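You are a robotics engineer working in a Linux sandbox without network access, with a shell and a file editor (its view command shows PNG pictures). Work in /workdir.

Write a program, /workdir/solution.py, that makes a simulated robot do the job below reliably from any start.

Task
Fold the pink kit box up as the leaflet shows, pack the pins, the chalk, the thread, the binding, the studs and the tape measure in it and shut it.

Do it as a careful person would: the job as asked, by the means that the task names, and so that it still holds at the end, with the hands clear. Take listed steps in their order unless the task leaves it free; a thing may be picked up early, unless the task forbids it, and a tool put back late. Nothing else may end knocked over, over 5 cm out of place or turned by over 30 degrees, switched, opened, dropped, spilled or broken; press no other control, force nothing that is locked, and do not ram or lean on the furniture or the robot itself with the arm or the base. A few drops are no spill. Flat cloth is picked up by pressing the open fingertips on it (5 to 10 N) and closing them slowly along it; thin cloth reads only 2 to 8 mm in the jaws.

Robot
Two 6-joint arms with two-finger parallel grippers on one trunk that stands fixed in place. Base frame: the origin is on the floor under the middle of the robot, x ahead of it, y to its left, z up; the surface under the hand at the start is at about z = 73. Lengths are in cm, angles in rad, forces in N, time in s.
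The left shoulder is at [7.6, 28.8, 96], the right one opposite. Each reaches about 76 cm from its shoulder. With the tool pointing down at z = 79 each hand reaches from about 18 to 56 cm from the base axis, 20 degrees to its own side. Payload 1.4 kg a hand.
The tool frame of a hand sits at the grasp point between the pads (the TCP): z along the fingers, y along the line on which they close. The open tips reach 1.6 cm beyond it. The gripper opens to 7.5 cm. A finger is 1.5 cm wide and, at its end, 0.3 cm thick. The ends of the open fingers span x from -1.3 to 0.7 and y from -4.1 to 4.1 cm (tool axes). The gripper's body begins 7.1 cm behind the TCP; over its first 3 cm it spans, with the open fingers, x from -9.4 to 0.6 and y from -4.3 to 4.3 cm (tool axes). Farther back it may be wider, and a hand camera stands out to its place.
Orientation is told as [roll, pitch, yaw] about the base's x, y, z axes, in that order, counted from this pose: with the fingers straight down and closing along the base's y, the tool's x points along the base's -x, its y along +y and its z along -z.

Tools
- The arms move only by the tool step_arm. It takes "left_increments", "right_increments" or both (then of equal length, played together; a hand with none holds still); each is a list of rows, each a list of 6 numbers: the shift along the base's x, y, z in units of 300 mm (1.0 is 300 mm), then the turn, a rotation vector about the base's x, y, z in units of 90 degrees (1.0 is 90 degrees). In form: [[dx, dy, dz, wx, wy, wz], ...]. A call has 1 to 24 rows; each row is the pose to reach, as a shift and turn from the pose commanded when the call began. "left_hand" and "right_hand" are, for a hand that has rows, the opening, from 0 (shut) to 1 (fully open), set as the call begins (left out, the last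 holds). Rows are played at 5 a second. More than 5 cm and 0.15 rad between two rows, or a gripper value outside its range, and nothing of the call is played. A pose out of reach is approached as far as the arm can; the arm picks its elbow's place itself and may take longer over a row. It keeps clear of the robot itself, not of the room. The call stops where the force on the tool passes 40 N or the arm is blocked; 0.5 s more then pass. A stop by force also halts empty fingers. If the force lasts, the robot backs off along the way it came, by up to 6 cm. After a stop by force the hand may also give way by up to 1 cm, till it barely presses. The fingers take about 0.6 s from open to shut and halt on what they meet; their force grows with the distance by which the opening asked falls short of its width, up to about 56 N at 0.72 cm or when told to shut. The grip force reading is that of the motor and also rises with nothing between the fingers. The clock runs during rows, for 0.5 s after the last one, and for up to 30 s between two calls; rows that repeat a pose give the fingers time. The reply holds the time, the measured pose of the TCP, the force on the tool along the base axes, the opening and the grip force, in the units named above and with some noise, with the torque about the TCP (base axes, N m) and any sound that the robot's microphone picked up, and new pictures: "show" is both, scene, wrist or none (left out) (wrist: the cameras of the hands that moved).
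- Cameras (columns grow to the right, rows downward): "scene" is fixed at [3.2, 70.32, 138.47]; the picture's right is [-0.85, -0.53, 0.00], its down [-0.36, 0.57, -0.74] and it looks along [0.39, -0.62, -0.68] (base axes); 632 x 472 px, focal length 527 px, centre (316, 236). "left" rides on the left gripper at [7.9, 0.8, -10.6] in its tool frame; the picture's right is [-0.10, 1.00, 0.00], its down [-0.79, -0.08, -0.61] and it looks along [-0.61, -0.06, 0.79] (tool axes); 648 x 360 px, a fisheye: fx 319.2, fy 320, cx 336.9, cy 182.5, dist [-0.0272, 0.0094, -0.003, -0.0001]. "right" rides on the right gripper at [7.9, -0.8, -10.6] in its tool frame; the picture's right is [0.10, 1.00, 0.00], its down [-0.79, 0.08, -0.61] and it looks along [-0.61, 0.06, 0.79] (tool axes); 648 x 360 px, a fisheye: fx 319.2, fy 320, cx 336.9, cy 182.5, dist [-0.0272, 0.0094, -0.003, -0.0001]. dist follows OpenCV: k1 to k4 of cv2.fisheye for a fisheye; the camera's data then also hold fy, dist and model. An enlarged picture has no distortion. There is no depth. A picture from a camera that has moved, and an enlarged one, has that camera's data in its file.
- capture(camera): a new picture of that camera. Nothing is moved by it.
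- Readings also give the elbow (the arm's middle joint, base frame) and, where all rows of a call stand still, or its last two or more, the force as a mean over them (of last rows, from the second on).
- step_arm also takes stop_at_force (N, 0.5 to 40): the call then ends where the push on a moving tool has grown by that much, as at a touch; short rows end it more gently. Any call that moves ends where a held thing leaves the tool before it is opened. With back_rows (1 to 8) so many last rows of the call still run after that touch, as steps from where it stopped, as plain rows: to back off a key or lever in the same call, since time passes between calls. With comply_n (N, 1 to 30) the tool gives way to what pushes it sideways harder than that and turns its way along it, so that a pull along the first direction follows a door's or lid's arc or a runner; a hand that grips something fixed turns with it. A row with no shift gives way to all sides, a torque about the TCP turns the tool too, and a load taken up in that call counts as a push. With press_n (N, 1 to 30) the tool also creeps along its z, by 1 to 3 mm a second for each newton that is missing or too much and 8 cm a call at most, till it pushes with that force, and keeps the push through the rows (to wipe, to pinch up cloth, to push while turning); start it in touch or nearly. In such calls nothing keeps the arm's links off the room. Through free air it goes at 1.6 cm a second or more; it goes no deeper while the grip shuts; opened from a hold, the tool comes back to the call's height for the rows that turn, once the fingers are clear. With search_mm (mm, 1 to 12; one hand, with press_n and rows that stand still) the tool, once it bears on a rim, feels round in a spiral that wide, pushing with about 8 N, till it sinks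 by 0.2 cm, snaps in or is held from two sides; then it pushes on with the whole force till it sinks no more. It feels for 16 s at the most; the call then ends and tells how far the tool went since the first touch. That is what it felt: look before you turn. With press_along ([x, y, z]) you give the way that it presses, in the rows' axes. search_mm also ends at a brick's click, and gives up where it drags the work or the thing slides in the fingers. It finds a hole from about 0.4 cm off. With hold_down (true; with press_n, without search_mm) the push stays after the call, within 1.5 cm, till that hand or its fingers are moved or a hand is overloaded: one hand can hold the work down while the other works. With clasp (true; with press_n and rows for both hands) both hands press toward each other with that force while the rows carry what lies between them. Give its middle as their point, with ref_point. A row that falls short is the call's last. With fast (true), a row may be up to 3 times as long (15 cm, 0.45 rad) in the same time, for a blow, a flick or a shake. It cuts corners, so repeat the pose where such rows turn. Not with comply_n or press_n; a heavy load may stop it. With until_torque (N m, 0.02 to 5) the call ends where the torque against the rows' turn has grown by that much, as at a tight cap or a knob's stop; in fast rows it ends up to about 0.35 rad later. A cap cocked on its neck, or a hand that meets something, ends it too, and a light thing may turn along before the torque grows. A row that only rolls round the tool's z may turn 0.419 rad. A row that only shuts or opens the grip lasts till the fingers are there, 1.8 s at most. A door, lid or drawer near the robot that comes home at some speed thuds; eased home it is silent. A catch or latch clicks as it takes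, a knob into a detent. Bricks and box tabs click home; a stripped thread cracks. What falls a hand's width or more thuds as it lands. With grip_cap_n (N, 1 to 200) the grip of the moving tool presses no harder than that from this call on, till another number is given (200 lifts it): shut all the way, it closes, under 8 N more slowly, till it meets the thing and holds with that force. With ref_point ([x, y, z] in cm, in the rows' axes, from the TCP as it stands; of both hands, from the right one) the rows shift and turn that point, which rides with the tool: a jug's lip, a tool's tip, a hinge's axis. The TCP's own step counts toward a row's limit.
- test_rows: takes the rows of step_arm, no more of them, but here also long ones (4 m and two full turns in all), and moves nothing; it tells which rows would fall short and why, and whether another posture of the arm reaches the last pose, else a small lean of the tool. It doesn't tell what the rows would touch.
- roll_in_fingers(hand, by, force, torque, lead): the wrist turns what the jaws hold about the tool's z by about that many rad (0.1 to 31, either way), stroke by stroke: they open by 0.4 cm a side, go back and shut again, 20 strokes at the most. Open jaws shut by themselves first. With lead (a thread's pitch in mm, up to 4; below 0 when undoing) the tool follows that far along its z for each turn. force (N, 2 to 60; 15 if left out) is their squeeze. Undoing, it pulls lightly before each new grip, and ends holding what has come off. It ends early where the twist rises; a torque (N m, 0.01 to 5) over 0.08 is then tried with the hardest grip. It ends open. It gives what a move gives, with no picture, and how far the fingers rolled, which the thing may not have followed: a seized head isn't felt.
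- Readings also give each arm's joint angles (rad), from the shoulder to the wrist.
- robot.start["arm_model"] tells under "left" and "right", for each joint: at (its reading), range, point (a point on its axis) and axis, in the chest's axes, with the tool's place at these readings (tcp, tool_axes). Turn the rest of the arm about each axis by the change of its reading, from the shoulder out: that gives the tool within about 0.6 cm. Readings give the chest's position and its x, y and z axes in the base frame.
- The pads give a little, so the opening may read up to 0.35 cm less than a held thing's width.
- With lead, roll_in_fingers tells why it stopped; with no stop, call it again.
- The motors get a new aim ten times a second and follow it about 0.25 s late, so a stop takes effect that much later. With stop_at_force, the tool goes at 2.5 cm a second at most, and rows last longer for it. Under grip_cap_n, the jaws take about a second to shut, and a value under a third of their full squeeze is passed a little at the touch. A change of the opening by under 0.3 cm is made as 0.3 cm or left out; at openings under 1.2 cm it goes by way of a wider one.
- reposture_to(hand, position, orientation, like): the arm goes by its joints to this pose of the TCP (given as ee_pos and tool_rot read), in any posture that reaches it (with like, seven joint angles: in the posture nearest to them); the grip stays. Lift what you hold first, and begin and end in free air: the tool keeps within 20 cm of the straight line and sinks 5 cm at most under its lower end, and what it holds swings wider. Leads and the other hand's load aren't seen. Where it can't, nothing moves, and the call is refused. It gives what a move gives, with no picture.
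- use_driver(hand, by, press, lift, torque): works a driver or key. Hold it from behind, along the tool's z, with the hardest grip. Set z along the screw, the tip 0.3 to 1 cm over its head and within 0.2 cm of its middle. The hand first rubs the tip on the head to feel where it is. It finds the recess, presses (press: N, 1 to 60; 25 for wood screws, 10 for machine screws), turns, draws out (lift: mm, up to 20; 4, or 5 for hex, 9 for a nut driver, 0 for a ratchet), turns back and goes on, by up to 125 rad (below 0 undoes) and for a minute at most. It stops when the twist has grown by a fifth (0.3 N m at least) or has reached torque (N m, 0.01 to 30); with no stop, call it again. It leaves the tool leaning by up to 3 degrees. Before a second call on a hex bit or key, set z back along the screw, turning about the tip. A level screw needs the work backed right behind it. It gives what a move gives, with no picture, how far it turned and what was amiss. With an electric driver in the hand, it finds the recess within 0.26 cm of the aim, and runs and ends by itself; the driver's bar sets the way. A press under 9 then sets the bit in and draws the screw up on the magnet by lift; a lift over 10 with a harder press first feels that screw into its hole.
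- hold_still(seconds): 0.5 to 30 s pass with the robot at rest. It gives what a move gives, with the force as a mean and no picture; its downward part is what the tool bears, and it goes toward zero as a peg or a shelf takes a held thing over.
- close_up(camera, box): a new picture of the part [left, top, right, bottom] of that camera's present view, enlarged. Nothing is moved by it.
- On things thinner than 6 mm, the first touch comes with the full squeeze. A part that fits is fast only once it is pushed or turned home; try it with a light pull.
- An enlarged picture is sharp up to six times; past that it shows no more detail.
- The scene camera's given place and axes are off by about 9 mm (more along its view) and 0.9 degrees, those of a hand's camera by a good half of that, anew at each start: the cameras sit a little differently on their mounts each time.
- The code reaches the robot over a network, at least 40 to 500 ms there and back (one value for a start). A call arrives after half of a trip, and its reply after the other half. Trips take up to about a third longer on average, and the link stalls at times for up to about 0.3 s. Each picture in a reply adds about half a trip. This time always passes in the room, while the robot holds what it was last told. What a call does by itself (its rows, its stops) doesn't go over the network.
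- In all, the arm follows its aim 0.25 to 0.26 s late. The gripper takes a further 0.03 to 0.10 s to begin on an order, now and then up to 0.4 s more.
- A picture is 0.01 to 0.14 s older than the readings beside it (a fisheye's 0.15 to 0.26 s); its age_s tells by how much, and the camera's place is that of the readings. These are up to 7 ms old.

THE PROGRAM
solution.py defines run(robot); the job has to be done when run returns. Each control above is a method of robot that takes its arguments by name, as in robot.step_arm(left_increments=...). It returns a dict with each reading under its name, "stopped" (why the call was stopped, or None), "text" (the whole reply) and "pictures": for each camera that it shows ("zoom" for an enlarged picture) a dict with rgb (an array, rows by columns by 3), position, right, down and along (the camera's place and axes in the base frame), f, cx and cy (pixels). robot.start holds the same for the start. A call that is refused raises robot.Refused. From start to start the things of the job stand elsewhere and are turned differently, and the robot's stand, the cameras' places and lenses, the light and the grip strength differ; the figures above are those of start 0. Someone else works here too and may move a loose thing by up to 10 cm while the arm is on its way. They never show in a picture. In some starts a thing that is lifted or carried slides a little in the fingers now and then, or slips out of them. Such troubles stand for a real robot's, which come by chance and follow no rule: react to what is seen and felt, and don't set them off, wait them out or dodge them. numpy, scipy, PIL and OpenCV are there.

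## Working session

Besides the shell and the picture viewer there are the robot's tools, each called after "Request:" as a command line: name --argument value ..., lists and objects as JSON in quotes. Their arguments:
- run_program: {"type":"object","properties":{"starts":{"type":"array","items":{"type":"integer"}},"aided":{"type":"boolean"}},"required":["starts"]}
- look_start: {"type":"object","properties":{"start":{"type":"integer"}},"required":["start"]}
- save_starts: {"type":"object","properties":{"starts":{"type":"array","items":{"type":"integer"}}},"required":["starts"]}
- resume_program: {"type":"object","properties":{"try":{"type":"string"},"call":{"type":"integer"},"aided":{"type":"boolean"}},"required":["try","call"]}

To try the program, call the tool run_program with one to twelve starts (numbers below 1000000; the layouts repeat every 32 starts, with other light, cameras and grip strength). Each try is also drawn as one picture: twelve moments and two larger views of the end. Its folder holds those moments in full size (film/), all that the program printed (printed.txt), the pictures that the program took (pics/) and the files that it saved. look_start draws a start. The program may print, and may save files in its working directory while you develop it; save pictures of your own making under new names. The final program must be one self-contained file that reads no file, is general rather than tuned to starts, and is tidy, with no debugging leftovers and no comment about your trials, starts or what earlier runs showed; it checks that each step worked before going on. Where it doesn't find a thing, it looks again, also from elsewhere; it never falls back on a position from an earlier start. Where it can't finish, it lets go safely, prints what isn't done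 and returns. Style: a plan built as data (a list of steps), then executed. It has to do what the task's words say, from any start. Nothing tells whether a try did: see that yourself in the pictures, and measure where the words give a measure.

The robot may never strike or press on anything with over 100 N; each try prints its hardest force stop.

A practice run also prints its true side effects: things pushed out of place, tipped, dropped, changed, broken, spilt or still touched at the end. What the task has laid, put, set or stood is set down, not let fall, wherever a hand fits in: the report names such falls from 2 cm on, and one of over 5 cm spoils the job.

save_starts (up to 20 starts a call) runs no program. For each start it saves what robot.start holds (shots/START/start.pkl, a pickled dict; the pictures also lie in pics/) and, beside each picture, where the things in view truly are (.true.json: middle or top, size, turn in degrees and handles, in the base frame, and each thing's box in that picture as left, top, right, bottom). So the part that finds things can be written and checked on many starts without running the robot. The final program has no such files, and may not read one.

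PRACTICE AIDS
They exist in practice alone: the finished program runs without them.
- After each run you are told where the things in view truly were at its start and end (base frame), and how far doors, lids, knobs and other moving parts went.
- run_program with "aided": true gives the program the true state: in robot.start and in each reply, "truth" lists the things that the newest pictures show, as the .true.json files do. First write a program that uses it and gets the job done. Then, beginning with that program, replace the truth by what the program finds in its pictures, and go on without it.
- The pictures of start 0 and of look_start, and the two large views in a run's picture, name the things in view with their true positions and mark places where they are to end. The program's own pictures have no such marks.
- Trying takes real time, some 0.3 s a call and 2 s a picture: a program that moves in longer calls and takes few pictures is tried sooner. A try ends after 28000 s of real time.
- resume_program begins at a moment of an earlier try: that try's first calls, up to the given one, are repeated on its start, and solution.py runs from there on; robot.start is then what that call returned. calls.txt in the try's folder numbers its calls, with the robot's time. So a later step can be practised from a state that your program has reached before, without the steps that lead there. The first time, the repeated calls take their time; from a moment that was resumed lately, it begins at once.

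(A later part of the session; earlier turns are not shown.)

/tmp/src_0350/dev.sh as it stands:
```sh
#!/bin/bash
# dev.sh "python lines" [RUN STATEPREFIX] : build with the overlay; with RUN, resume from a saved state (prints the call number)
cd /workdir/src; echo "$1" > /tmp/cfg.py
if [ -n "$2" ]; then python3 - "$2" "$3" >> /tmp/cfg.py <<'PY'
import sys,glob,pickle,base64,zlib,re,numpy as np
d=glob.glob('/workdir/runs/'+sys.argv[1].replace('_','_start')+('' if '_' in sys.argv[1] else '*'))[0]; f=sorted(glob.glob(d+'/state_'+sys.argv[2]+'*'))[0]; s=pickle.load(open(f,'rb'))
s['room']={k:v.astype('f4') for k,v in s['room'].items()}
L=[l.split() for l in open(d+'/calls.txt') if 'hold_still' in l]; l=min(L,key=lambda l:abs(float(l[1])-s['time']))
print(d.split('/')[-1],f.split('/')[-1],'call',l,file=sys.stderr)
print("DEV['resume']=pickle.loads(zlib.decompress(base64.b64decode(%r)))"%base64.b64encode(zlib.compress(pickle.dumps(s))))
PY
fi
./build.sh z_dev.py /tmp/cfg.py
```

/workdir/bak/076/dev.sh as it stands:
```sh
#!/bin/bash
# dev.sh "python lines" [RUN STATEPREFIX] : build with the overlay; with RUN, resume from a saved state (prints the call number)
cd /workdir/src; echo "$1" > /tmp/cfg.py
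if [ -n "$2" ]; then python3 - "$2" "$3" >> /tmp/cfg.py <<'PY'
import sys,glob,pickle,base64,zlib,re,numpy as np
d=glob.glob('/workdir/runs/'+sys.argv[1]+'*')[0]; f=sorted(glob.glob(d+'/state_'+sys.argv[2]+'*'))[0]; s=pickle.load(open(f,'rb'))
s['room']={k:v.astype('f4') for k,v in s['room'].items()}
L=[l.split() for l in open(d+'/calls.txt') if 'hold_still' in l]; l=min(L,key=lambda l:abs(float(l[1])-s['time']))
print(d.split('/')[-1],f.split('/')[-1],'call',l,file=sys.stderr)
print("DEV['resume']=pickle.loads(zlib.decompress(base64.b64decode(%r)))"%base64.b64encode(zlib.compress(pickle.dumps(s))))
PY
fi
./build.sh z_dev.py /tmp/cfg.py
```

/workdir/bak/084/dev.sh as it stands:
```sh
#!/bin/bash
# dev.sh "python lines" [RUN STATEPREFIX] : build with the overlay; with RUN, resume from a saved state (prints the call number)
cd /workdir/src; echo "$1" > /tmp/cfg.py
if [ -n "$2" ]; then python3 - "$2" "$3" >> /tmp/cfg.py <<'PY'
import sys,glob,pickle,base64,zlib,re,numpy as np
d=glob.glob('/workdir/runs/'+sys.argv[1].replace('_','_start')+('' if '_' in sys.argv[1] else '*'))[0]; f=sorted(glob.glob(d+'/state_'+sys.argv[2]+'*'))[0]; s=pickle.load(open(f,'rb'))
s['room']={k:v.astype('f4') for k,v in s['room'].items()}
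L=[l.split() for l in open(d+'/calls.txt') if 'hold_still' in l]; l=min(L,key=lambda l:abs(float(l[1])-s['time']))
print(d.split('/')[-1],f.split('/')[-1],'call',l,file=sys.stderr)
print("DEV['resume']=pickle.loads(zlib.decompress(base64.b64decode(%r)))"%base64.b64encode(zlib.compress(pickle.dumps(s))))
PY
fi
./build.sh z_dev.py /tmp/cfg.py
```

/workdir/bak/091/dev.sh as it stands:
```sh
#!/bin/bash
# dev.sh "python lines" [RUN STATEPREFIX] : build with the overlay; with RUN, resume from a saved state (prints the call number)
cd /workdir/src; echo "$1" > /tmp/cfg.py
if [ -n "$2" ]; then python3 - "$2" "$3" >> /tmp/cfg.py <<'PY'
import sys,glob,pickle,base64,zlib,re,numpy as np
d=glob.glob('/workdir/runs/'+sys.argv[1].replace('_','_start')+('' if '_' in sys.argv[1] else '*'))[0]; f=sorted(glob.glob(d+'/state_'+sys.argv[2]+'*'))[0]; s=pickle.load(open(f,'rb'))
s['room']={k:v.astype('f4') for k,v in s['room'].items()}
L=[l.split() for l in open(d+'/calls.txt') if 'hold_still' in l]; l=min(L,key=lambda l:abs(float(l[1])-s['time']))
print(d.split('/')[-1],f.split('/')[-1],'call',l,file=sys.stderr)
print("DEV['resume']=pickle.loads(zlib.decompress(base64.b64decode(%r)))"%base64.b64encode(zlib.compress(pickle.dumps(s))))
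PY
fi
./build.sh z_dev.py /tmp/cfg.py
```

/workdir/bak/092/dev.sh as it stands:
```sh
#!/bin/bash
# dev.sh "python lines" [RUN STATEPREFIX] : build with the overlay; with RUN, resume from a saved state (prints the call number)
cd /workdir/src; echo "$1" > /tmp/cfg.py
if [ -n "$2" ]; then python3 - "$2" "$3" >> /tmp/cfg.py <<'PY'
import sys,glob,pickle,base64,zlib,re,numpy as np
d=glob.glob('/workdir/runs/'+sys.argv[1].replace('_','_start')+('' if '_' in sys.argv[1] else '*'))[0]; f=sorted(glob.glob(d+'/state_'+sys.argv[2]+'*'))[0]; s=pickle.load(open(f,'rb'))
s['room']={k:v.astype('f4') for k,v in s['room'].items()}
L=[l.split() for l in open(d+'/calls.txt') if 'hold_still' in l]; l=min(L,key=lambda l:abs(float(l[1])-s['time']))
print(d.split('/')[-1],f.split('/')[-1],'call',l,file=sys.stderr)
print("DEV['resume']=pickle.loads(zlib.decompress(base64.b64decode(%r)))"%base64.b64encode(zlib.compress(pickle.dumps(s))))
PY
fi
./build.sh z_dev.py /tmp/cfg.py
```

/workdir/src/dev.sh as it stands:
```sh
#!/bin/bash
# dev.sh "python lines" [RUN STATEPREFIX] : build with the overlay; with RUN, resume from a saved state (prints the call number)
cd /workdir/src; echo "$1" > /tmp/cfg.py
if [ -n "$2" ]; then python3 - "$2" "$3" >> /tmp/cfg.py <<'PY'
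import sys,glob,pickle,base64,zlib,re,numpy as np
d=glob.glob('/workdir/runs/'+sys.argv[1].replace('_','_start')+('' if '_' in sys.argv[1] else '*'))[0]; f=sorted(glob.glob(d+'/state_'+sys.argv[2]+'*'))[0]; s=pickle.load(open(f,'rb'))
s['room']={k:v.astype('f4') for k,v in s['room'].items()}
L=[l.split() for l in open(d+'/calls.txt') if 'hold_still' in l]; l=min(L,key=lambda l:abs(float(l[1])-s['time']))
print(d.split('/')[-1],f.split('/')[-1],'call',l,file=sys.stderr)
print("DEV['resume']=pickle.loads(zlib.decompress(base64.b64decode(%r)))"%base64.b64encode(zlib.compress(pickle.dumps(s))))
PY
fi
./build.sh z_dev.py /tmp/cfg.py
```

View /tmp/a.png

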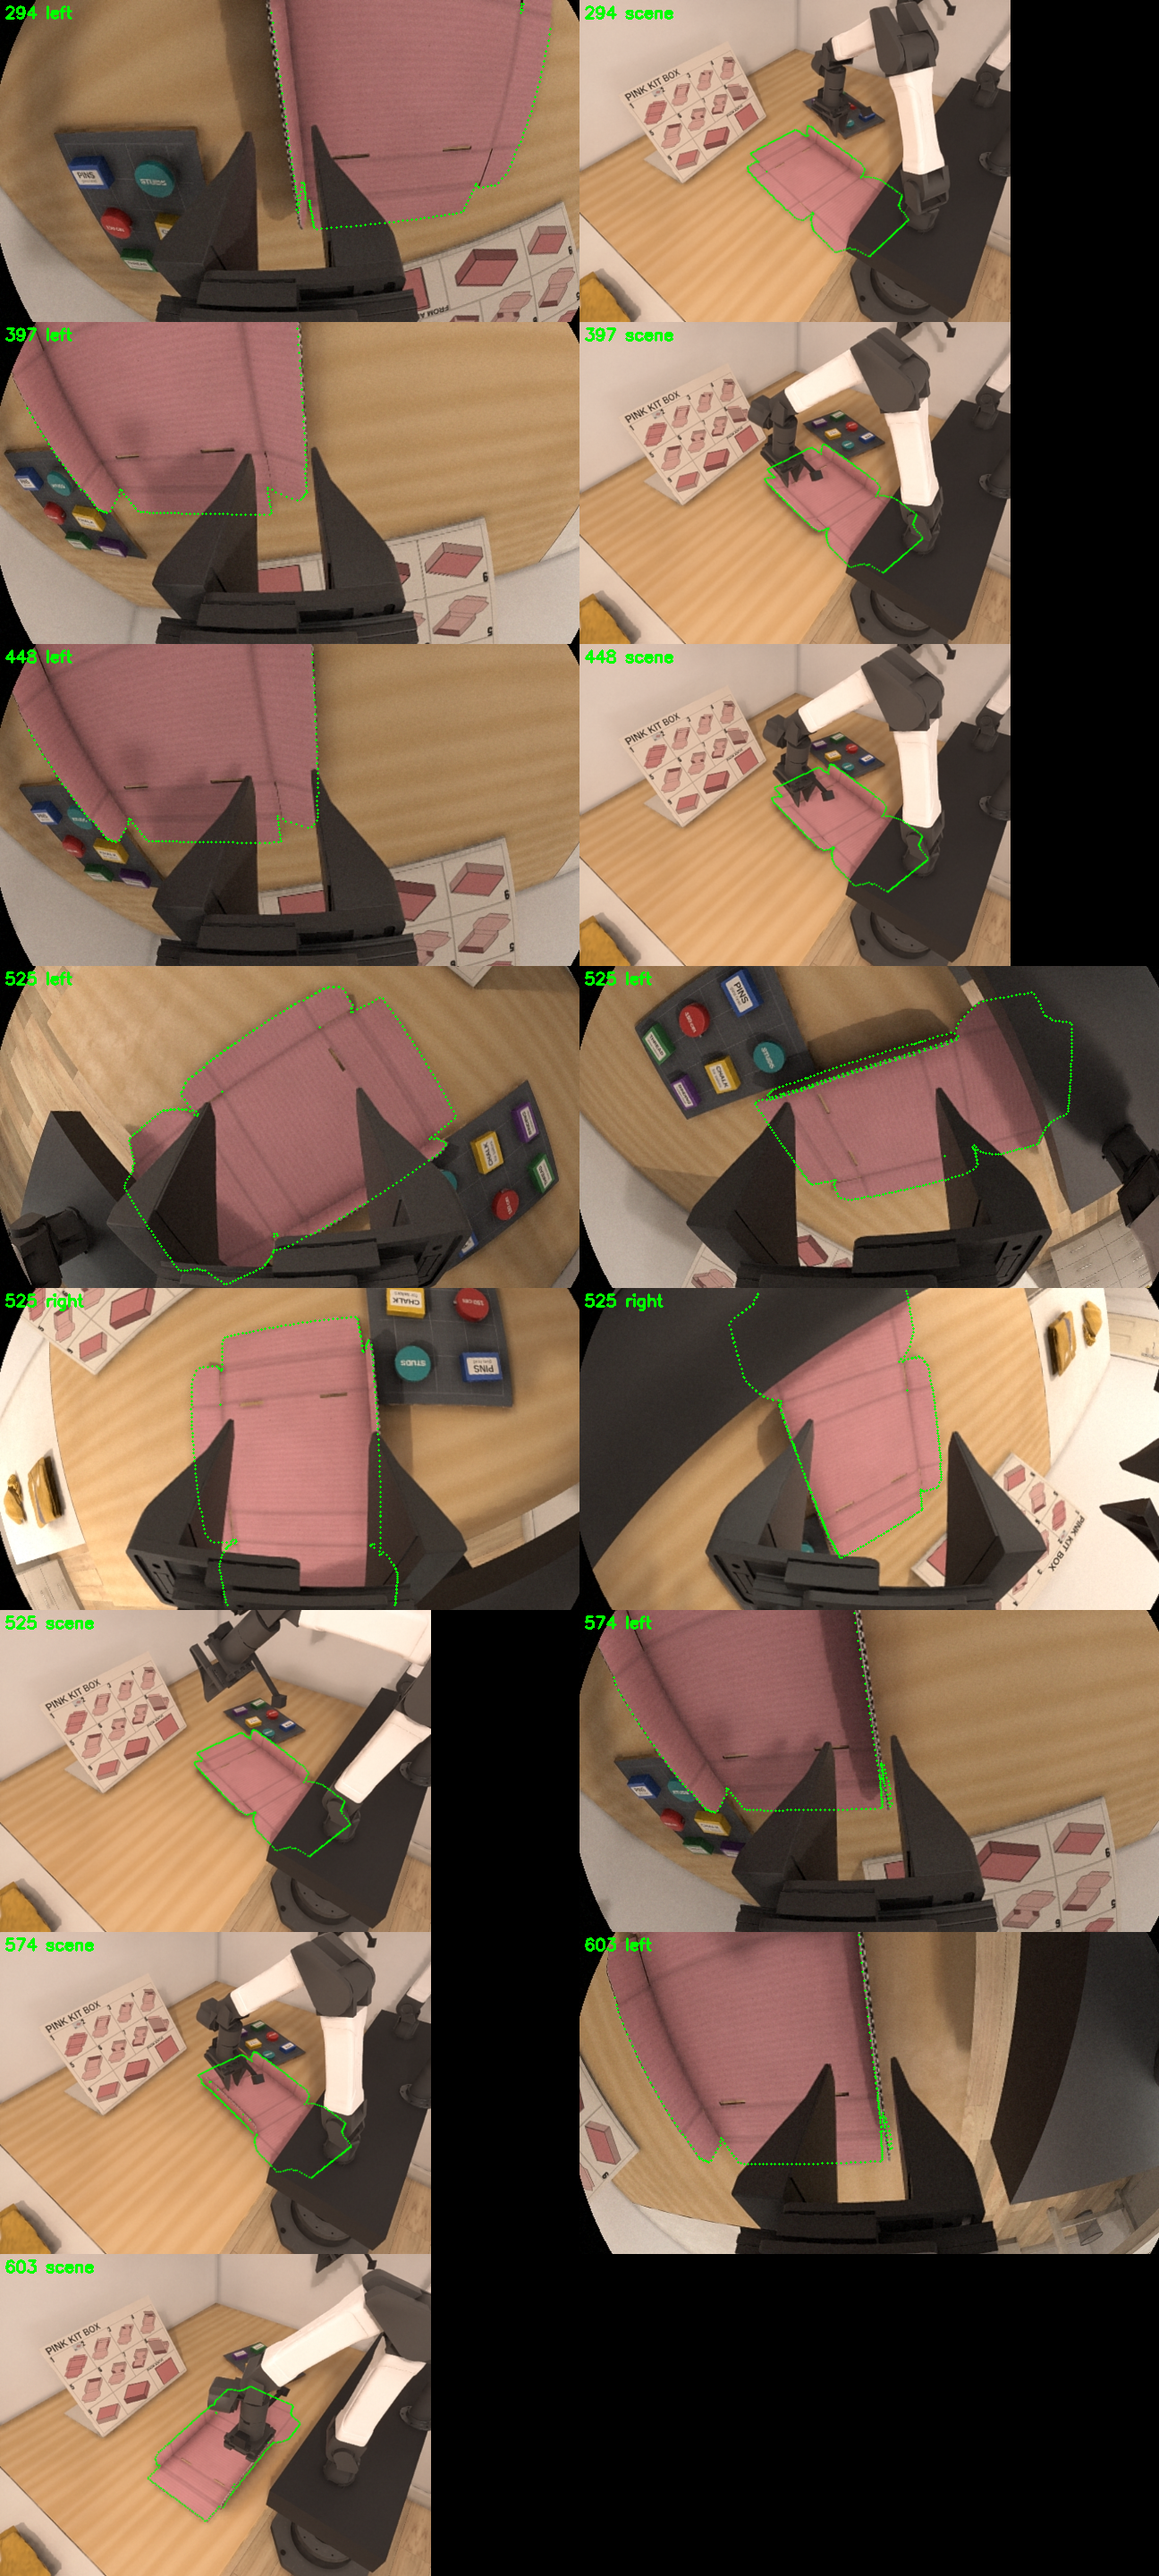

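```bash
cd /workdir; sed -n 1,125p src/h_steps.py; sed -n 1,200p src/f_rig.py
```

```text
# ---------------------------------------------------------------- folding the tray

class Step:
    """A step of the plan: it tells whether it is done, lists the ways to do it, and is performed in one of them."""
    tries = 5
    # The creases' angles that it brings about, and those that it may leave if it is broken off.
    outcome, halfway = {}, ()


def sections(crease, pitches):
    """The sections at which a flap may be worked, each with its drawback."""
    for pitch, share, facing in product(pitches, (0, 0.34, -0.34), (1, -1)):
        if share >= 0 or not pitch:
            yield Section.across(crease, facing, pitch, share * BLANK[crease].breadth), abs(pitch) / 100 + abs(share) / 6


def flat_points(*places):
    return [(x, y, CARD) for x, y in places]


@dataclass(frozen=True)
class Prise(Step):
    """Lift a flap off the table: one fingertip presses inside its crease, the other pushes its edge, and the hand rolls."""
    crease: str
    inside: float
    roll: float = 42
    tries = 12
    PRESS = 20
    GAP = 1.42

    def __str__(self):
        return f'lifting the {self.crease}'

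    @property
    def outcome(self):
        return {self.crease: 24}

    def done(self, rig):
        return rise(rig.belief.angles, self.crease) >= np.degrees(np.arcsin(self.GAP / BLANK[self.crease].length))

    def span(self, angle, roll=0):
        """The opening that reaches from the inner fingertip to the edge of the flap."""
        return self.inside * polar(roll)[0] + polar(angle - roll) @ (BLANK[self.crease].length, CARD / 2)

    def rolled(self, section, rest, roll, press):
        angle = roll + np.degrees(np.arcsin(polar(rest)[1] + self.inside * polar(roll)[1] / BLANK[self.crease].length))
        return section.tip((-self.inside, CARD), -roll, -self.span(angle, roll) / 2, (-0.15 * press, -press))

    def leaving(self, section):
        return section.tip((-self.inside - 1, 2), -self.roll, -3.4)

    @staticmethod
    def viewing(section):
        return section.tip((0, 6), -25)

    def ways(self, rig, angles):
        ways = []
        for section, drawback in sections(self.crease, (0,)):
            aims = [self.rolled(section, 0, roll, self.PRESS) for roll in (0, self.roll)]
            if body_gap(stacked(aims), angles, 6.4).min() > 0.3:
                aims = [aims[0].backed(7), *aims, self.leaving(section), self.viewing(section)]
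                ways.append(Way(section, aims, drawback=drawback, card=fold(angles)))
        return ways

    def perform(self, rig, way):
        section, rest = way.choice, max(0, rise(rig.belief.angles, self.crease))
        span = self.span(rest)
        width = min(JAWS, span + 1.3)
        landing = span - self.inside + 0.8 - width

        def level(u, v, width, press=0, pull=0):
            return section.tip((u, v), 2.5, -width / 2, (-pull, -press), -0.1 * width * (pull > 0))

        rig.approach('left', level(landing, 7, width), width, way)
        rig.follow('left', [level(landing, 1.4, width)], pace=2, free=True)
        rig.follow('left', [level(landing, CARD, width), level(landing, CARD, width, 8)], pace=0.5)
        rig.follow('left', [level(-self.inside, CARD, span, 8)], width=span - 0.05, cap=20, rest=2)
        rig.follow('left', [level(-self.inside, CARD, span, self.PRESS, 3)], pace=0.8, rest=0)
        rig.grip('left', span - 2.5, cap=8)
        rig.follow('left', [self.rolled(section, rest, roll, self.PRESS) for roll in np.linspace(0, self.roll, 8)])
        rig.follow('left', [section.tip((-self.inside, CARD), -self.roll, -3.4, (0, -12))], width=6.8)
        rig.follow('left', [section.tip((-self.inside, CARD), -self.roll, -3.4), self.leaving(section), self.viewing(section)], pace=2, rest=2)
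        own = rig.belief.angles[self.crease]
        rig.belief.expect({self.crease: own + 12}, 8)
        rig.look('left', doubts=[{self.crease: own}, {self.crease: own + 26}])


@dataclass(frozen=True)
class Fold(Step):
    """Take a lifted flap by its faces, and hold it overbent so that it springs back to the wanted angle."""
    crease: str
    to: float
    enough: float
    KEPT = 0.58

    def __str__(self):
        return f'folding the {self.crease}'

    @property
    def outcome(self):
        return {self.crease: self.KEPT * self.to}

    def done(self, rig):
        return rig.belief.angles[self.crease] >= self.enough - rig.lenience(self)

    def ways(self, rig, angles):
        ways = []
        for section, drawback in sections(self.crease, PITCHES):
            grasp = Grasp(section, BLANK[self.crease].length, angles[self.crease])
            turning = [grasp.at(angle, 5) for angle in (90, (90 + self.to) / 2, self.to)]
            low = body_gap(stacked(turning), angles, CARD, BLANK).min()
            skip = [name for name in PANELS if rides_on(name, self.crease)] + [BLANK[self.crease].parent]
            if low > -0.1 and body_gap(stacked(grasp.aims() + turning), angles, CARD, skip).min() > 0.1:
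                ways.append(Way(grasp, grasp.aims() + turning, drawback=drawback, card=fold(angles)))
        return ways

    def perform(self, rig, way):
        rig.approach('left', way.choice.above(), 3.3, way)
        grasp = replace(way.choice, rest=rig.belief.angles[self.crease])
        rest = self.outcome[self.crease]
        grasp.take(rig)
        grasp.swing(rig, 90 - grasp.tilt, self.to)
        rig.wait(22)

# ---------------------------------------------------------------- moving and looking

@dataclass(frozen=True)
class Aim:
    """A pose for a tool, and the force with which it is to press there, at a point given in its own frame."""
    pose: np.ndarray
    force: np.ndarray = field(default_factory=lambda: 0 * UP)
    point: np.ndarray = field(default_factory=lambda: TIP * UP)

    def within(self, T):
        return Aim(T @ self.pose, T[..., :3, :3] @ self.force, self.point)

    def shifted(self, by):
        return Aim(pose(self.pose[..., :3, 3] + by, self.pose[..., :3, :3]))

    def backed(self, by):
        return self.shifted(-by * self.pose[..., :3, 2])

    def leaning(self, hand):
        point = dot(self.pose[..., :3, :3], self.point[..., None, :]) + self.pose[..., :3, 3]
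        return leaned(hand, joints(hand, self.pose), point, self.force)

    def command(self, hand):
        return self.leaning(hand)[0] if self.force.any() else joints(hand, self.pose)


def stacked(aims):
    return np.array([aim.pose for aim in aims])


def read_pose(reply, hand):
    return pose(reply[hand + '_ee_pos'], Rotation.from_euler('xyz', reply[hand + '_tool_rot']).as_matrix() @ FINGERS_DOWN)


def spaced(*counts):
    """Even shares up to 1, at least as many as each of these counts."""
    count = np.ceil(max(1, *counts))
    return np.arange(1, count + 1) / count


def as_rows(start, poses):
    return (twist_to(start, poses) / ([30] * 3 + [np.pi / 2] * 3)).tolist()


class Arm:
    """What one arm was last told, all in terms of its own readings."""

    def __init__(self, hand, reply):
        self.hand = hand
        self.drag, self.trim = np.zeros((2, 6))
        self.restart(reply, doubt=0)

    def restart(self, reply, doubt=1):
        """Take the pose read for the command. After a stop that is in doubt, for the arm has eased since."""
        self.command, self.doubt = read_pose(reply, self.hand), doubt
        self.aim = Aim(self.command)

    def learn(self, reached):
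        """Put the miss at the end of a move through free air down to the command, as far as that is in doubt, else to the joints."""
        self.command = twisted(self.command, self.doubt * twist_to(self.aim.pose, reached))
        miss = np.clip(joints(self.hand, self.aim.pose) - joints(self.hand, reached), -0.03, 0.03)
        self.trim = np.clip(self.trim + 0.5 * (1 - self.doubt) * miss, -0.03, 0.03)
        self.doubt *= 0.6

    def fell_short(self, text, path, commands):
        """The command has ended part way along the row that the reply names."""
        row, *lack = map(float, re.search(r'\(row (\d+):.*?short by ([\d.]+) cm and ([\d.]+) rad', text).groups())
        poses = np.array([[self.command, self.aim.pose], *zip(commands, stacked(path))])
        steps = twist_to(poses[int(row) - 1], poses[int(row)])
        weights = np.array([1, 20])
        lengths = weights * norm(steps[0].reshape(2, 3))
        share = np.clip(1 - weights * lack @ lengths / (lengths @ lengths + 1e-9), 0, 1)
        self.command, aim = twisted(poses[int(row) - 1], share * steps)
        self.aim, self.doubt = Aim(aim), 1

    def rows(self, aims, pace, rest):
        """The aims on the way through these, and the poses to command for them, ahead of the joints' friction."""
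        path = []
        for start, end in zip([self.aim] + aims, aims):
            step = twist_to(start.pose, end.pose)
            far = np.array([step, twist_to(*(chain(self.hand, aim.command(self.hand))[0] for aim in (start, end)))])
            point = end.point if end.force.any() else start.point
            path += [Aim(twisted(start.pose, t * step), start.force + t * (end.force - start.force), point)
                     for t in spaced(norm(far[:, :3]).max() / pace, norm(far[:, 3:]).max() / 0.115)]
        path += path[-1:] * rest
        aims, commands = [], [self.command]
        for aim, change in zip(path, np.diff([joints(self.hand, aim.pose) for aim in [self.aim] + path], axis=0)):
            self.drag = np.clip(self.drag + change / 0.003, -1, 1)
            q = within_limits(aim.command(self.hand) + FRICTION * self.drag + self.trim)
            step = twist_to(commands[-1], off_the_trunk(self.hand, chain(self.hand, q)[0]))
            shares = spaced(norm(step[:3]) / 4.8, norm(step[3:]) / 0.145)
            aims += [aim] * len(shares)
            commands += list(twisted(commands[-1], np.outer(shares, step)))
        return aims, np.array(commands[1:])


class Rig:
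    """The robot together with what is believed about it and the box."""

    def __init__(self, robot):
        self.robot, self.reply = robot, robot.start
        self.arms = {hand: Arm(hand, robot.start) for hand in HANDS}
        self.belief, self.worked = Belief(), Counter()
        self.room, self.things, self.packed = None, {}, {}
        self.clicks, self.refused = 0, []

    @property
    def frame(self):
        return lying(self.belief.spot)

    def tool(self, hand):
        return self.belief.true_tool(hand, read_pose(self.reply, hand))

    def local(self, hand):
        """A tool's pose in the box's frame."""
        return np.linalg.inv(self.frame) @ self.tool(hand)

    def width(self, hand):
        return self.reply[hand + '_grip_width']

    def call(self, name, **arguments):
        try:
            reply = getattr(self.robot, name)(**arguments)
        except self.robot.Refused as refusal:
            raise Trouble(f'refused: {refusal}')
        if 'left_ee_pos' in reply:
            for hand in HANDS:
                travel = joints(hand, read_pose(reply, hand)) - joints(hand, read_pose(self.reply, hand))
                self.belief.arm_moved(hand, abs(travel).sum())
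            self.reply = reply
        self.clicks += len(re.findall('click', reply['text']))
        if 'other arm' in reply['text']:
            self.refused.append(self.tool('right'))
        return reply

    def wait(self, seconds):
        self.call('hold_still', seconds=seconds)

    def move(self, hand, aims, pace=3.6, width=None, cap=None, rest=1, free=False):
        """Take a tool through aims in the base frame, at so many cm a row. A free move ends without touching."""
        arm = self.arms[hand]
        aims = [replace(aim, pose=self.belief.read_tool(hand, aim.pose)) for aim in aims] or [arm.aim]
        options = {} if width is None else {hand + '_hand': float(np.clip(width / JAWS, 0, 1))}
        options.update({} if cap is None else {'grip_cap_n': cap})
        self.pursue(arm, aims, pace, rest, options)
        if free:
            arm.learn(read_pose(self.reply, hand))

    def pursue(self, arm, aims, pace, rest, options):
        for _ in range(4):
            aims = aims and self.play(arm, *arm.rows(aims, pace, rest), options)

    def play(self, arm, path, commands, options):
        """Send the rows. Card that shifts in the jaws may stop a call; then return the aims that are left."""
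        for first in range(0, len(path), 24):
            before = self.reply
            reply = self.call('step_arm', **{arm.hand + '_increments': as_rows(arm.command, commands[first:first + 24])}, **options)
            if not reply['stopped'] and 'short' not in reply['text']:
                arm.aim, arm.command = path[first:first + 24][-1], commands[first:first + 24][-1]
                continue
            if not reply['stopped']:
                arm.fell_short(reply['text'], path[first:], commands[first:])
                raise Trouble('the arm fell short')
            other = self.arms[OTHER[arm.hand]]
            holding = other.aim
            arm.restart(reply)
            other.restart(before)
            if holding.force.any():
                with suppress(Halted):
                    self.pursue(other, [holding], 1, 1, {})
            if 'held thing' not in reply['stopped']:
                raise Halted(reply['stopped'])
            return path[first + int(re.search(r'row (\d+)', reply['stopped']).group(1)) - 1:]
        return []

    def follow(self, hand, aims, **options):
        """As move, with aims in the box's frame."""
        self.move(hand, [aim.within(self.frame) for aim in aims], **options)

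    def grip(self, hand, width, cap=None, rest=2):
        self.move(hand, [], width=width, cap=cap, rest=rest)

    def room_gap(self, middles, radii):
        return self.room.gap(middles, radii, max((thing.size[2] for name, thing in THINGS.items() if name not in self.packed), default=0))

    def clearances(self, hand, T):
        """For poses of a tool: its gaps to the trunk, the other arm, the table, the box and the surroundings."""
        at = arm_balls(hand, T)
        gaps = [trunk_gap(hand, T) - 0.5, arms_gap(hand, T, self.tool(OTHER[hand])) - 1.5, (at[..., 2] - ARM_RADII).min(-1) - TABLE]
        if self.room:
            gaps += [(card_gap(self.belief.frames(), at) - ARM_RADII).min(-1), self.room_gap(balls(hand, T), BALLS[:, 3])]
        return np.array(gaps)

    def flight(self, hand, goal, floor):
        """The room to spare and the aims for a way through free air, by higher postures where the direct one is too tight."""
        offsets = self.belief.x[SLOT[hand][:6]]
        start, end = within_limits(joints(hand, self.tool(hand)) - offsets) + offsets, joints(hand, goal)

        def raised(q, reach, height):
```

```bash
cd /workdir; grep -h -B2 -A3 "held thing left" runs/117_start147/detail.txt | cut -c1-150 | head -80; grep -c "held thing left" runs/{104,110,117}_*/detail.txt | grep -v ":0"
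```

```text
348 == 3 folding the right side ([10.6, 0.0], 1, -10) 2.0
353 see l 0.89 (40,21,78) e[-0.9  0.5  1. ]
363 STOP stopped in row 9 (left hand): the held thing left the tool; the commanded pose is now the measured one []
397 see ls 0.76 !lfe12/26 (38,18,76) e[-0.7  0.5  0.8]
402 == 3 folding the right side ([10.6, 0.0], 1, -10) 2.0
405 see l 0.88 (38,18,76) e[-0.8  0.7  0.8]
414 STOP stopped in row 4 (left hand): the held thing left the tool; the commanded pose is now the measured one []
448 see ls 0.95 (37,16,74) e[-0.7  0.5  1.1] ls=80/82?
451 == 3 folding the right side ([10.6, 0.0], 1, -10) 2.0
454 see l 0.84 (37,16,74) e[-0.7  0.6  1.1]
--
1250 == 12 folding the left wing ([-10.2, 22.0], -1, -10) 1.8
1253 see l 0.87 !lw14/29 (56,42,100) e[-1.4  0.6  0.7]
1264 STOP stopped in row 13 (left hand): the held thing left the tool; the commanded pose is now the measured one []
1297 see ls 0.97 (56,46,93) e[-1.4  0.9  0.9] lw=10/12
1316 == 11 lifting the left wing ([-10.2, 22.0], -1, 0) 2.0
1318 see l 0.95 (56,46,93) e[-1.6  0.8  0.8]
--
1709 == 14 folding the right wing ([10.2, 22.0], 1, -20) 2.0
1713 see l 0.90 (55,29,78) e[-1.4  1.2  1.3]
1724 STOP stopped in row 15 (left hand): the held thing left the tool; the commanded pose is now the measured one []
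1757 see ls 0.89 MENDED (56,26,82) e[-1.3  1.1  1.2] wt=50/79?
1762 == 14 folding the right wing ([10.2, 22.0], 1, -20) 2.0
1765 see l 0.87 (56,26,82) e[-1.4  1.3  1.3]
1777 STOP stopped in row 14 (left hand): the held thing left the tool; the commanded pose is now the measured one []
1810 see ls 0.92 (56,24,86) e[-1.2  1.1  1.4]
1813 slide ('left side', -10) [56.3 24.3 86.4] [56.3 10.3 56.4]
1826 see l 0.92 (56,24,86) e[-1.3  1.   1.5] wt=53/79
--
1868 == 14 folding the right wing ([10.2, 22.0], 1, -20) 2.0
1872 see l 0.92 MENDED (54,14,62) e[-1.   1.3  0.9] fw=56/90?
1884 STOP stopped in row 17 (left hand): the held thing left the tool; the commanded pose is now the measured one []
1917 see ls 0.89 (54,14,62) e[-1.   1.2  1.1] rw=38/39
1920 == 14 folding the right wing ([10.2, 22.0], 1, -10) 2.0
1923 see l 0.90 (54,14,62) e[-1.1  1.4  1.2]
--
2052 == 16 folding the lid flap ([0.0, 28.2], 1, 0) 2.0
2057 see l 0.92 (35,11,9) e[-1.   0.7  1.9]
2067 STOP stopped in row 11 (left hand): the held thing left the tool; the commanded pose is now the measured one []
2098 see ls 0.80 (35,9,9) e[-0.7  1.7  2. ] lf=36/23
2101 == 16 folding the lid flap ([0.0, 28.2], 1, 0) 2.0
2102 see l 0.81 !rw5/18 (35,9,9) e[-0.7  1.4  2.2] lf=31/23
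--
2572 see r 0.98 (33,11,8) e[-0.7  0.6  1.3] wt=59/78 iw=85/100
2593 see rs 0.88 (33,11,8) e[-0.7  0.6  1.2] wt=59/78 bw=91/90 l=51/52 lbe=87/90
2598 STOP stopped in row 5 (right hand): the held thing left the tool; the commanded pose is now the measured one []
2600 STOP stopped in row 2 (right hand): the held thing left the tool; the commanded pose is now the measured one []
2612 STOP stopped in row 4 (right hand): the held thing left the tool; the commanded pose is now the measured one []
2653 see rls 0.96 (32,12,9) e[-0.7  0.6  1.8] wt=57/78 iw=86/101 l=91/94 lf=86/86
The box is folded, packed and shut.
cpu 242
runs/104_start105/detail.txt:1
runs/104_start106/detail.txt:1
runs/104_start107/detail.txt:1
runs/104_start109/detail.txt:3
runs/104_start111/detail.txt:2
runs/104_start112/detail.txt:2
runs/104_start113/detail.txt:3
runs/104_start114/detail.txt:1
runs/104_start115/detail.txt:5
runs/110_start117/detail.txt:1
runs/110_start118/detail.txt:1
runs/110_start119/detail.txt:2
runs/110_start120/detail.txt:2
runs/110_start123/detail.txt:1
runs/110_start124/detail.txt:1
runs/110_start125/detail.txt:2
runs/110_start126/detail.txt:2
runs/110_start127/detail.txt:2
runs/110_start128/detail.txt:3
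runs/117_start141/detail.txt:3
runs/117_start143/detail.txt:1
runs/117_start144/detail.txt:2
runs/117_start145/detail.txt:2
runs/117_start147/detail.txt:10
runs/117_start148/detail.txt:1
runs/117_start149/detail.txt:2
runs/117_start152/detail.txt:1
```

```bash
cd /workdir; awk '($1+0>1092 && $1+0<2180) || $1=="While"' runs/117_start147/detail.txt | cut -c1-140 | grep -v "see l " ; sed -n 125,135p src/h_steps.py; head -30 runs/117_start147/detail.txt | cut -c1-140 | tail -16
```

```text
While folding the right side: the flap is not between the jaws
1127 see ls 0.95 (58,35,85) e[-1.2  0.9  1.3]
1129 == 11 lifting the left wing ([-10.2, 22.0], -1, 0) 2.0
1153 == 11 lifting the left wing ([-10.2, 22.0], -1, 0) 2.0
1176 == 11 lifting the left wing ([-10.2, 22.0], -1, 0) 2.0
1199 == 11 lifting the left wing ([-10.2, 22.0], -1, 0) 2.0
1222 slide ('left side', -10) [57.7 35.9 82.5] [ 55.7  41.9 100.5]
1248 see ls 0.96 (56,42,100) e[-1.4  0.8  0.7]
1250 == 12 folding the left wing ([-10.2, 22.0], -1, -10) 1.8
1264 STOP stopped in row 13 (left hand): the held thing left the tool; the commanded pose is now the measured one []
1297 see ls 0.97 (56,46,93) e[-1.4  0.9  0.9] lw=10/12
1316 == 11 lifting the left wing ([-10.2, 22.0], -1, 0) 2.0
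1339 slide ('left side', -10) [56.1 46.4 92.2] [58.1 34.4 86.2]
1368 see ls 0.89 (58,34,86) e[-1.4  0.9  1.1]
1370 == 12 folding the left wing ([-10.2, 22.0], -1, -20) 2.0
While folding the left wing: the flap is not between the jaws
1439 see llrrs 0.87 (59,35,86) e[-1.4  1.1  1.6]
1441 == 11 lifting the left wing ([-10.2, 22.0], -1, 0) 2.0
1465 slide ('left side', -10) [58.3 35.1 84.9] [58.3 33.1 90.9]
1494 see ls 0.91 (58,33,91) e[-1.4  1.   1.6]
1495 == 12 folding the left wing ([-10.2, 22.0], -1, -10) 2.0
1543 see ls 0.92 (59,32,90) e[-1.4  1.   1.4] lw=94/93
1546 == 13 lifting the right wing ([10.2, 22.0], 1, 0) 2.0
1570 == 13 lifting the right wing ([10.2, 22.0], 1, 0) 2.0
1593 == 13 lifting the right wing ([10.2, 22.0], 1, 0) 2.0
1616 == 14 folding the right wing ([10.2, 22.0], 1, -20) 0.9
While folding the right wing: the flap is not between the jaws
1678 see llrrs 0.85 (59,30,96) e[-1.3  1.1  0.9] fw=89/90? rw=26/27
1681 slide ('right side', -10) [59.4 30.4 95.9] [55.4 28.4 77.9]
1707 see ls 0.96 (55,28,78) e[-1.3  1.1  1.1]
1709 == 14 folding the right wing ([10.2, 22.0], 1, -20) 2.0
1724 STOP stopped in row 15 (left hand): the held thing left the tool; the commanded pose is now the measured one []
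1757 see ls 0.89 MENDED (56,26,82) e[-1.3  1.1  1.2] wt=50/79?
1762 == 14 folding the right wing ([10.2, 22.0], 1, -20) 2.0
1777 STOP stopped in row 14 (left hand): the held thing left the tool; the commanded pose is now the measured one []
1810 see ls 0.92 (56,24,86) e[-1.2  1.1  1.4]
1813 slide ('left side', -10) [56.3 24.3 86.4] [56.3 10.3 56.4]
1841 see ls 0.97 (56,10,56) e[-1.1  1.3  1.1] wt=54/79
1841 slide ('right side', -20) [56.4 10.5 56.1] [54.4 14.5 62.1]
1866 see ls 0.97 (54,14,62) e[-1.   1.1  0.9] wt=54/79
1868 == 14 folding the right wing ([10.2, 22.0], 1, -20) 2.0
1884 STOP stopped in row 17 (left hand): the held thing left the tool; the commanded pose is now the measured one []
1917 see ls 0.89 (54,14,62) e[-1.   1.2  1.1] rw=38/39
1920 == 14 folding the right wing ([10.2, 22.0], 1, -10) 2.0
1965 see ls 0.97 MENDED (54,14,62) e[-1.1  1.2  1.4] fw=90/90? rw=93/93
1970 slide ('right side', -10) [54.2 14.1 62.4] [34.2 12.1  8.4]
2000 see ls 0.96 (35,12,9) e[-0.7  1.1  1.6] wt=56/79
2002 == 15 lifting the lid flap ([0.0, 28.2], 1, 0) 2.0
2029 == 15 lifting the lid flap ([0.0, 28.2], 1, 0) 2.0
2052 == 16 folding the lid flap ([0.0, 28.2], 1, 0) 2.0
2067 STOP stopped in row 11 (left hand): the held thing left the tool; the commanded pose is now the measured one []
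2098 see ls 0.80 (35,9,9) e[-0.7  1.7  2. ] lf=36/23
2101 == 16 folding the lid flap ([0.0, 28.2], 1, 0) 2.0
2142 see ls 0.95 MENDED (35,8,9) e[-0.5  0.6  1.7] lf=57/56
2146 == 20 packing the pins Hold(hand='right', pitch=0, turn=180, cant=0) 2.0
2156  thing pins True [0.05] [-0.1  0.6  1.7]  
2156  thing tape measure True [0.06] [-0.3  0.7 -0. ]  
2158  thing pins True [0.05] [0.  0.3 2.1]  
2163  thing pins True [0.05] [-0.   0.2  2.8]  
2163  rise -0.04 room 4.4 [0.08, -0.18, 0.07]
2172 see r 0.92 (35,8,9) e[-0.6  0.6  1.6] wt=60/79 lw=94/93?
2178 see r 0.92 (35,8,9) e[-0.6  0.6  1.6] wt=60/79
2178  thing pins True [0.13, 0.23] [-0.5  0.5  2.7]  [-6.  -2.8 91.1]
While packing the chalk: the chalk lay elsewhere
        rig.wait(22)
        grasp.swing(rig, self.to, rest + 3)
        grasp.let_go(rig, rest + 3, rest)
        rig.belief.expect(self.outcome)
        rig.belief.expect({name: -7 for name in CREASES if BLANK[name].parent == self.crease}, 3)
        rig.belief.loosen(0.4, 1.5, 0)
        rig.look('left', 'scene', doubts=[{self.crease: grasp.rest}])


@dataclass(frozen=True)
class Ear(Step):
131 see l 0.94 (47,24,43) e[-0.6  0.5 -0.1]
150 see l 0.91 (48,24,44) e[-0.8  0.6  0.7] ls=2/4
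153 == 0 lifting the left side ([-10.6, 2.7], -1, 0) 0.8
155 see l 0.88 (48,24,44) e[-0.9  0.7  0.6]
174 see l 0.94 (50,25,43) e[-0.9  0.6  0.2] ls=12/15
177 slide None [49.6 25.5 43.2] [43.6 23.5 43.2]
184 see l 0.93 (50,25,43) e[-0.9  0.3  0.4]
195 see ls 0.94 (45,24,42) e[-0.7  0.4  0.6]
197 == 0 lifting the left side ([-10.6, 2.7], -1, 0) 1.1
201 see l 0.96 (45,24,41) e[-0.8  0.6  0.4]
220 see l 0.93 (46,25,41) e[-0.8  0.6  0.3] ls=24/27
223 == 1 folding the left side ([-10.6, 0.0], -1, -20) 0.9
229 see l 0.94 (46,25,41) e[-1.   0.6  0.3]
271 see ls 0.93 (46,25,42) e[-0.8  0.6  1. ] ls=85/82 lfe=-10/-1 lbe=-5/-1
274 slide ('left side', 0) [46.1 24.7 42. ] [40.1 22.7 78. ]
280 see l 0.81 !fw0/12 (46,25,42) e[-0.9  0.7  1. ] lfe=-10/-1
```

```bash
cd /workdir; ls runs/117_start147 | grep state_0[0-3]; src/dev.sh "DEV.update(stop=4,once=1,trace=[3],zooms=16,only=('right side',))" 117_147 03_03
```

```text
state_00_0122.9.pkl
state_00_0153.0.pkl
state_00_0177.0.pkl
state_00_0197.0.pkl
state_01_0223.3.pkl
state_02_0273.6.pkl
state_02_0296.2.pkl
state_02_0321.9.pkl
state_03_0347.8.pkl
state_03_0401.7.pkl
state_03_0451.2.pkl
state_03_0527.7.pkl
2748 ../solution.py117_start147 state_03_0347.8.pkl call ['145', '347.8', 's', 'hold_still']
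```

Request:
resume_program --try "117_start147" --call 145 --aided true

```text
start 147: the program ran to its end; ended at 413 s after 56 calls; force stops 0; side effects: none; picture: runs/118_start147/film.png
truly, at the start (base frame, cm): pink kit box middle [48.1, 23.5, 73.1], turned 43.0 degrees; pins middle [39.0, -13.5, 74.8], turned 74.0 degrees; pink kit box inside top [48.0, 23.7, 73.3], turned 43.0 degrees; chalk middle [50.7, -7.6, 74.7], turned 64.0 degrees; thread middle [55.9, -19.7, 74.8], turned 78.0 degrees; binding middle [59.2, -10.7, 74.8], turned 67.0 degrees; studs middle [42.3, -4.5, 74.8], turned 70.0 degrees; tape measure middle [47.5, -16.4, 74.8], turned 70.0 degrees; small work board middle [49.1, -12.1, 73.4], turned 70.0 degrees; pink kit box left back ear middle [31.4, 22.5, 73.1], turned to 0.0 degrees (shut 90.0, open 0.0); pink kit box left front ear middle [45.8, 6.8, 73.1], turned to -0.0 degrees (shut 90.0, open 0.0); pink kit box left side middle [38.5, 14.7, 73.1], turned to 0.0 degrees (shut 90.0, open 0.0); pink kit box left lid wing middle [25.1, 30.8, 73.1], turned to 0.0 degrees (shut 90.0, open 0.0); pink kit box back wall middle [41.0, 31.3, 73.1], turned to -0.0 degrees (shut 90.0, open 0.0); pink kit box lid middle [34.2, 38.8, 73.1], turned to 0.0 degrees (shut 90.0, open 0.0); pink kit box inner wall middle [58.9, 11.7, 73.1], turned to -0.0 degrees (shut 90.0, open 0.0)
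truly, at the end (base frame, cm): pink kit box middle [39.2, 17.7, 73.2], turned 75.0 degrees; pins middle [39.0, -13.5, 74.8], turned 74.0 degrees; pink kit box inside top [39.0, 17.7, 73.3], turned 75.0 degrees; chalk middle [50.7, -7.6, 74.7], turned 64.0 degrees; thread middle [55.9, -19.7, 74.8], turned 78.0 degrees; binding middle [59.2, -10.7, 74.8], turned 67.0 degrees; studs middle [42.3, -4.5, 74.8], turned 70.0 degrees; tape measure middle [47.5, -16.4, 74.8], turned 70.0 degrees; pink kit box right side middle [42.6, 30.1, 74.1], turned to 22.5 degrees (shut 90.0, open 0.0); pink kit box right back ear middle [32.5, 32.9, 74.1], turned to 0.1 degrees (shut 90.0, open 0.0); pink kit box right front ear middle [53.0, 27.2, 74.1], turned to 0.3 degrees (shut 90.0, open 0.0); pink kit box back wall middle [29.0, 20.5, 73.2], turned to -0.1 degrees (shut 90.0, open 0.0); pink kit box front wall middle [49.4, 14.8, 73.2], turned to 0.2 degrees (shut 90.0, open 0.0); pink kit box right lid wing middle [22.2, 34.9, 73.2], turned to 0.2 degrees (shut 90.0, open 0.0); pink kit box wall top middle [52.0, 14.1, 73.2], turned to -0.0 degrees (shut 90.0, open 0.0); pink kit box inner wall middle [54.6, 13.4, 73.2], turned to -0.0 degrees (shut 90.0, open 0.0)
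truly, parts that move: pink kit box left back ear turns from 90 (shut) to 0 (open) degrees: 0 at the start, -6.1 to 0 on the way, -1.2 at the end; pink kit box left front ear turns from 90 (shut) to 0 (open) degrees: -0 at the start, -5.9 to -0 on the way, -1.1 at the end; pink kit box left side turns from 90 (shut) to 0 (open) degrees: 0 at the start, 0 to 138.5 on the way, 81.6 at the end; pink kit box left lid wing turns from 90 (shut) to 0 (open) degrees: 0 at the start, 0 to 0 on the way, 0 at the end; pink kit box back wall turns from 90 (shut) to 0 (open) degrees: -0 at the start, -0.1 to 0.1 on the way, -0.1 at the end; pink kit box lid turns from 90 (shut) to 0 (open) degrees: 0 at the start, -0.2 to 0 on the way, 0 at the end; pink kit box inner wall turns from 90 (shut) to 0 (open) degrees: -0 at the start, -0 to -0 on the way, -0 at the end; pink kit box right back ear turns from 90 (shut) to 0 (open) degrees: 0 at the start, 0 to 0.1 on the way, 0.1 at the end
stopped
cpu 7
```

```bash
cd /workdir; cut -c1-170 runs/118_start147/detail.txt; ls runs/118_start147 runs/118_start147/pics | tr '\n' ' '; cat pz | head -20; N=3 S=1 ./pz $(ls runs/118_start147/z*.png | head -6)
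```

```text
349 == 3 folding the right side ([10.6, 0.0], 1, -10) 2.0
355 see l 0.88 (40,21,78) e[-0.8  0.5  1. ] rs=22/26
356  * take:1300 [-0.3 -0.9] 77.0  rs=26 l: F[-3  3  1] w3.39 off[ 0. -0.  0.]
359  * take:1301 [-0.3 -0.9] 77.0  rs=26 l: F[ 1 -2 -1] w3.39 off[ 0.   0.1 -0.2]
361  * take:1302 [-0.9 -0.9] 77.0  rs=26 l: F[-2  2  1] w1.52 off[-0.1 -0.2  0.1]
364  * take:1303 [-2.2 -0.5] 76.0 2 rs=27 l: F[ 2 -2 -1] w0.2 off[ 0.1  0.  -0.3]
367 STOP stopped in row 4 (left hand): the held thing left the tool; the commanded pose is now the measured one []
371  * swin:1308 [-3.1  0. ] 75.0  rs=22 l: F[2 2 1] w0.0 off[-0.9  0.3 -2. ]
394  * wait22 [-3.1  0. ] 75.0  rs=22 l: F[2 2 1] w0.0 off[-1.   0.2 -2. ]
398  * swin:1308 [-3.1  0. ] 75.0  rs=22 l: F[-1  1  0] w0.0 off[-0.1  0.8 -0.9]
400  * let_:1312 [-3.1  0. ] 75.0  rs=22 l: F[ 0  0 -1] w0.0 off[-0.   0.2 -0.4]
403  * let_:1313 [-3.1  0. ] 75.0  rs=22 l: F[ 1  0 -1] w3.0 off[ 0.   0.1 -0.4]
405  * let_:1314 [-3.1  0. ] 75.0  rs=22 l: F[-1 -1 -2] w3.0 off[ 0.  -0.1  0. ]
405 see ls 0.94 (38,18,76) e[-0.7  0.5  0.5] rs=20/22
stopped
cpu 7
runs/118_start147: calls.txt detail.txt film film.png free.txt looks.pkl pics printed.txt solution.py state_03_0349.4.pkl state_03_0412.7.pkl z00356_1300.png z00359_1301.png z00361_1302.png z00364_1303.png z00371_1308.png z00398_1308.png z00400_1312.png z00403_1313.png z00405_1314.png  runs/118_start147/pics: 179_left.json 179_left.png 181_scene.json 181_scene.png 182_left.json 182_left.png 183_scene.json 183_scene.png 184_zoom.json 184_zoom.png 186_scene.json 186_scene.png 187_left.json 187_left.png 188_scene.json 188_scene.png 189_zoom.json 189_zoom.png 191_scene.json 191_scene.png 192_left.json 192_left.png 193_scene.json 193_scene.png 194_zoom.json 194_zoom.png 196_scene.json 196_scene.png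 197_left.json 197_left.png 198_scene.json 198_scene.png 199_zoom.json 199_zoom.png 202_scene.json 202_scene.png 203_left.json 203_left.png 204_scene.json 204_scene.png 205_zoom.json 205_zoom.png 208_scene.json 208_scene.png 209_left.json 209_left.png 211_scene.json 211_scene.png 212_left.json 212_left.png 213_scene.json 213_scene.png 214_zoom.json 214_zoom.png 216_scene.json 216_scene.png 217_left.json 217_left.png 218_scene.json 218_scene.png 219_zoom.json 219_zoom.png 221_scene.json 221_scene.png 222_left.json 222_left.png 223_scene.json 223_scene.png 224_zoom.json 224_zoom.png 226_scene.json 226_scene.png 227_left.json 227_left.png 228_scene.json 228_scene.png 229_zoom.json 229_zoom.png 230_left.json 230_left.png 231_scene.json 231_scene.png 232_scene.json 232_scene.png #!/usr/bin/env python3
# pz FILE... : tile any pictures into /tmp/a.png (2 or 3 a row)
import sys,cv2,os,numpy as np
if os.path.exists('/tmp/a.png'): os.remove('/tmp/a.png')
ims=[]; n=int(os.environ.get('N',2)); W=int(os.environ.get('S',640))
for f in sys.argv[1:]:
    i=cv2.imread(f); H=W*3//4; s=min(W/i.shape[1],H/len(i)); i=cv2.resize(i,None,fx=s,fy=s,interpolation=cv2.INTER_AREA)[:H,:W]; i=cv2.copyMakeBorder(i,0,H-len(i),0,W-i.shape[1],0); cv2.putText(i,f.split('/')[-1][:-4],(5,20),0,.6,(0,255,0),2); ims.append(i)
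ims+=[0*ims[0]]*(-len(ims)%n); cv2.imwrite('/tmp/a.png',np.vstack([np.hstack(ims[i:i+n]) for i in range(0,len(ims),n)]))Traceback (most recent call last):
  File "/workdir/./pz", line 7, in <module>
    i=cv2.imread(f); H=W*3//4; s=min(W/i.shape[1],H/len(i)); i=cv2.resize(i,None,fx=s,fy=s,interpolation=cv2.INTER_AREA)[:H,:W]; i=cv2.copyMakeBorder(i,0,H-len(i),0,W-i.shape[1],0); cv2.putText(i,f.split('/')[-1][:-4],(5,20),0,.6,(0,255,0),2); ims.append(i)
                                                               ~~~~~~~~~~^^^^^^^^^^^^^^^^^^^^^^^^^^^^^^^^^^^^^^^^^^^^^^^
cv2.error: OpenCV(4.12.0) /io/opencv/modules/imgproc/src/resize.cpp:4211: error: (-215:Assertion failed) inv_scale_x > 0 in function 'resize'
```

View /tmp/a.png

```text
The path /tmp/a.png does not exist. Please provide a valid path.
```

```bash
cd /workdir; P=runs/118_start147/pics; N=2 S=640 ./pz $P/187_left.png $P/192_left.png $P/197_left.png $P/189_zoom.png
```

```text
(no output)
```

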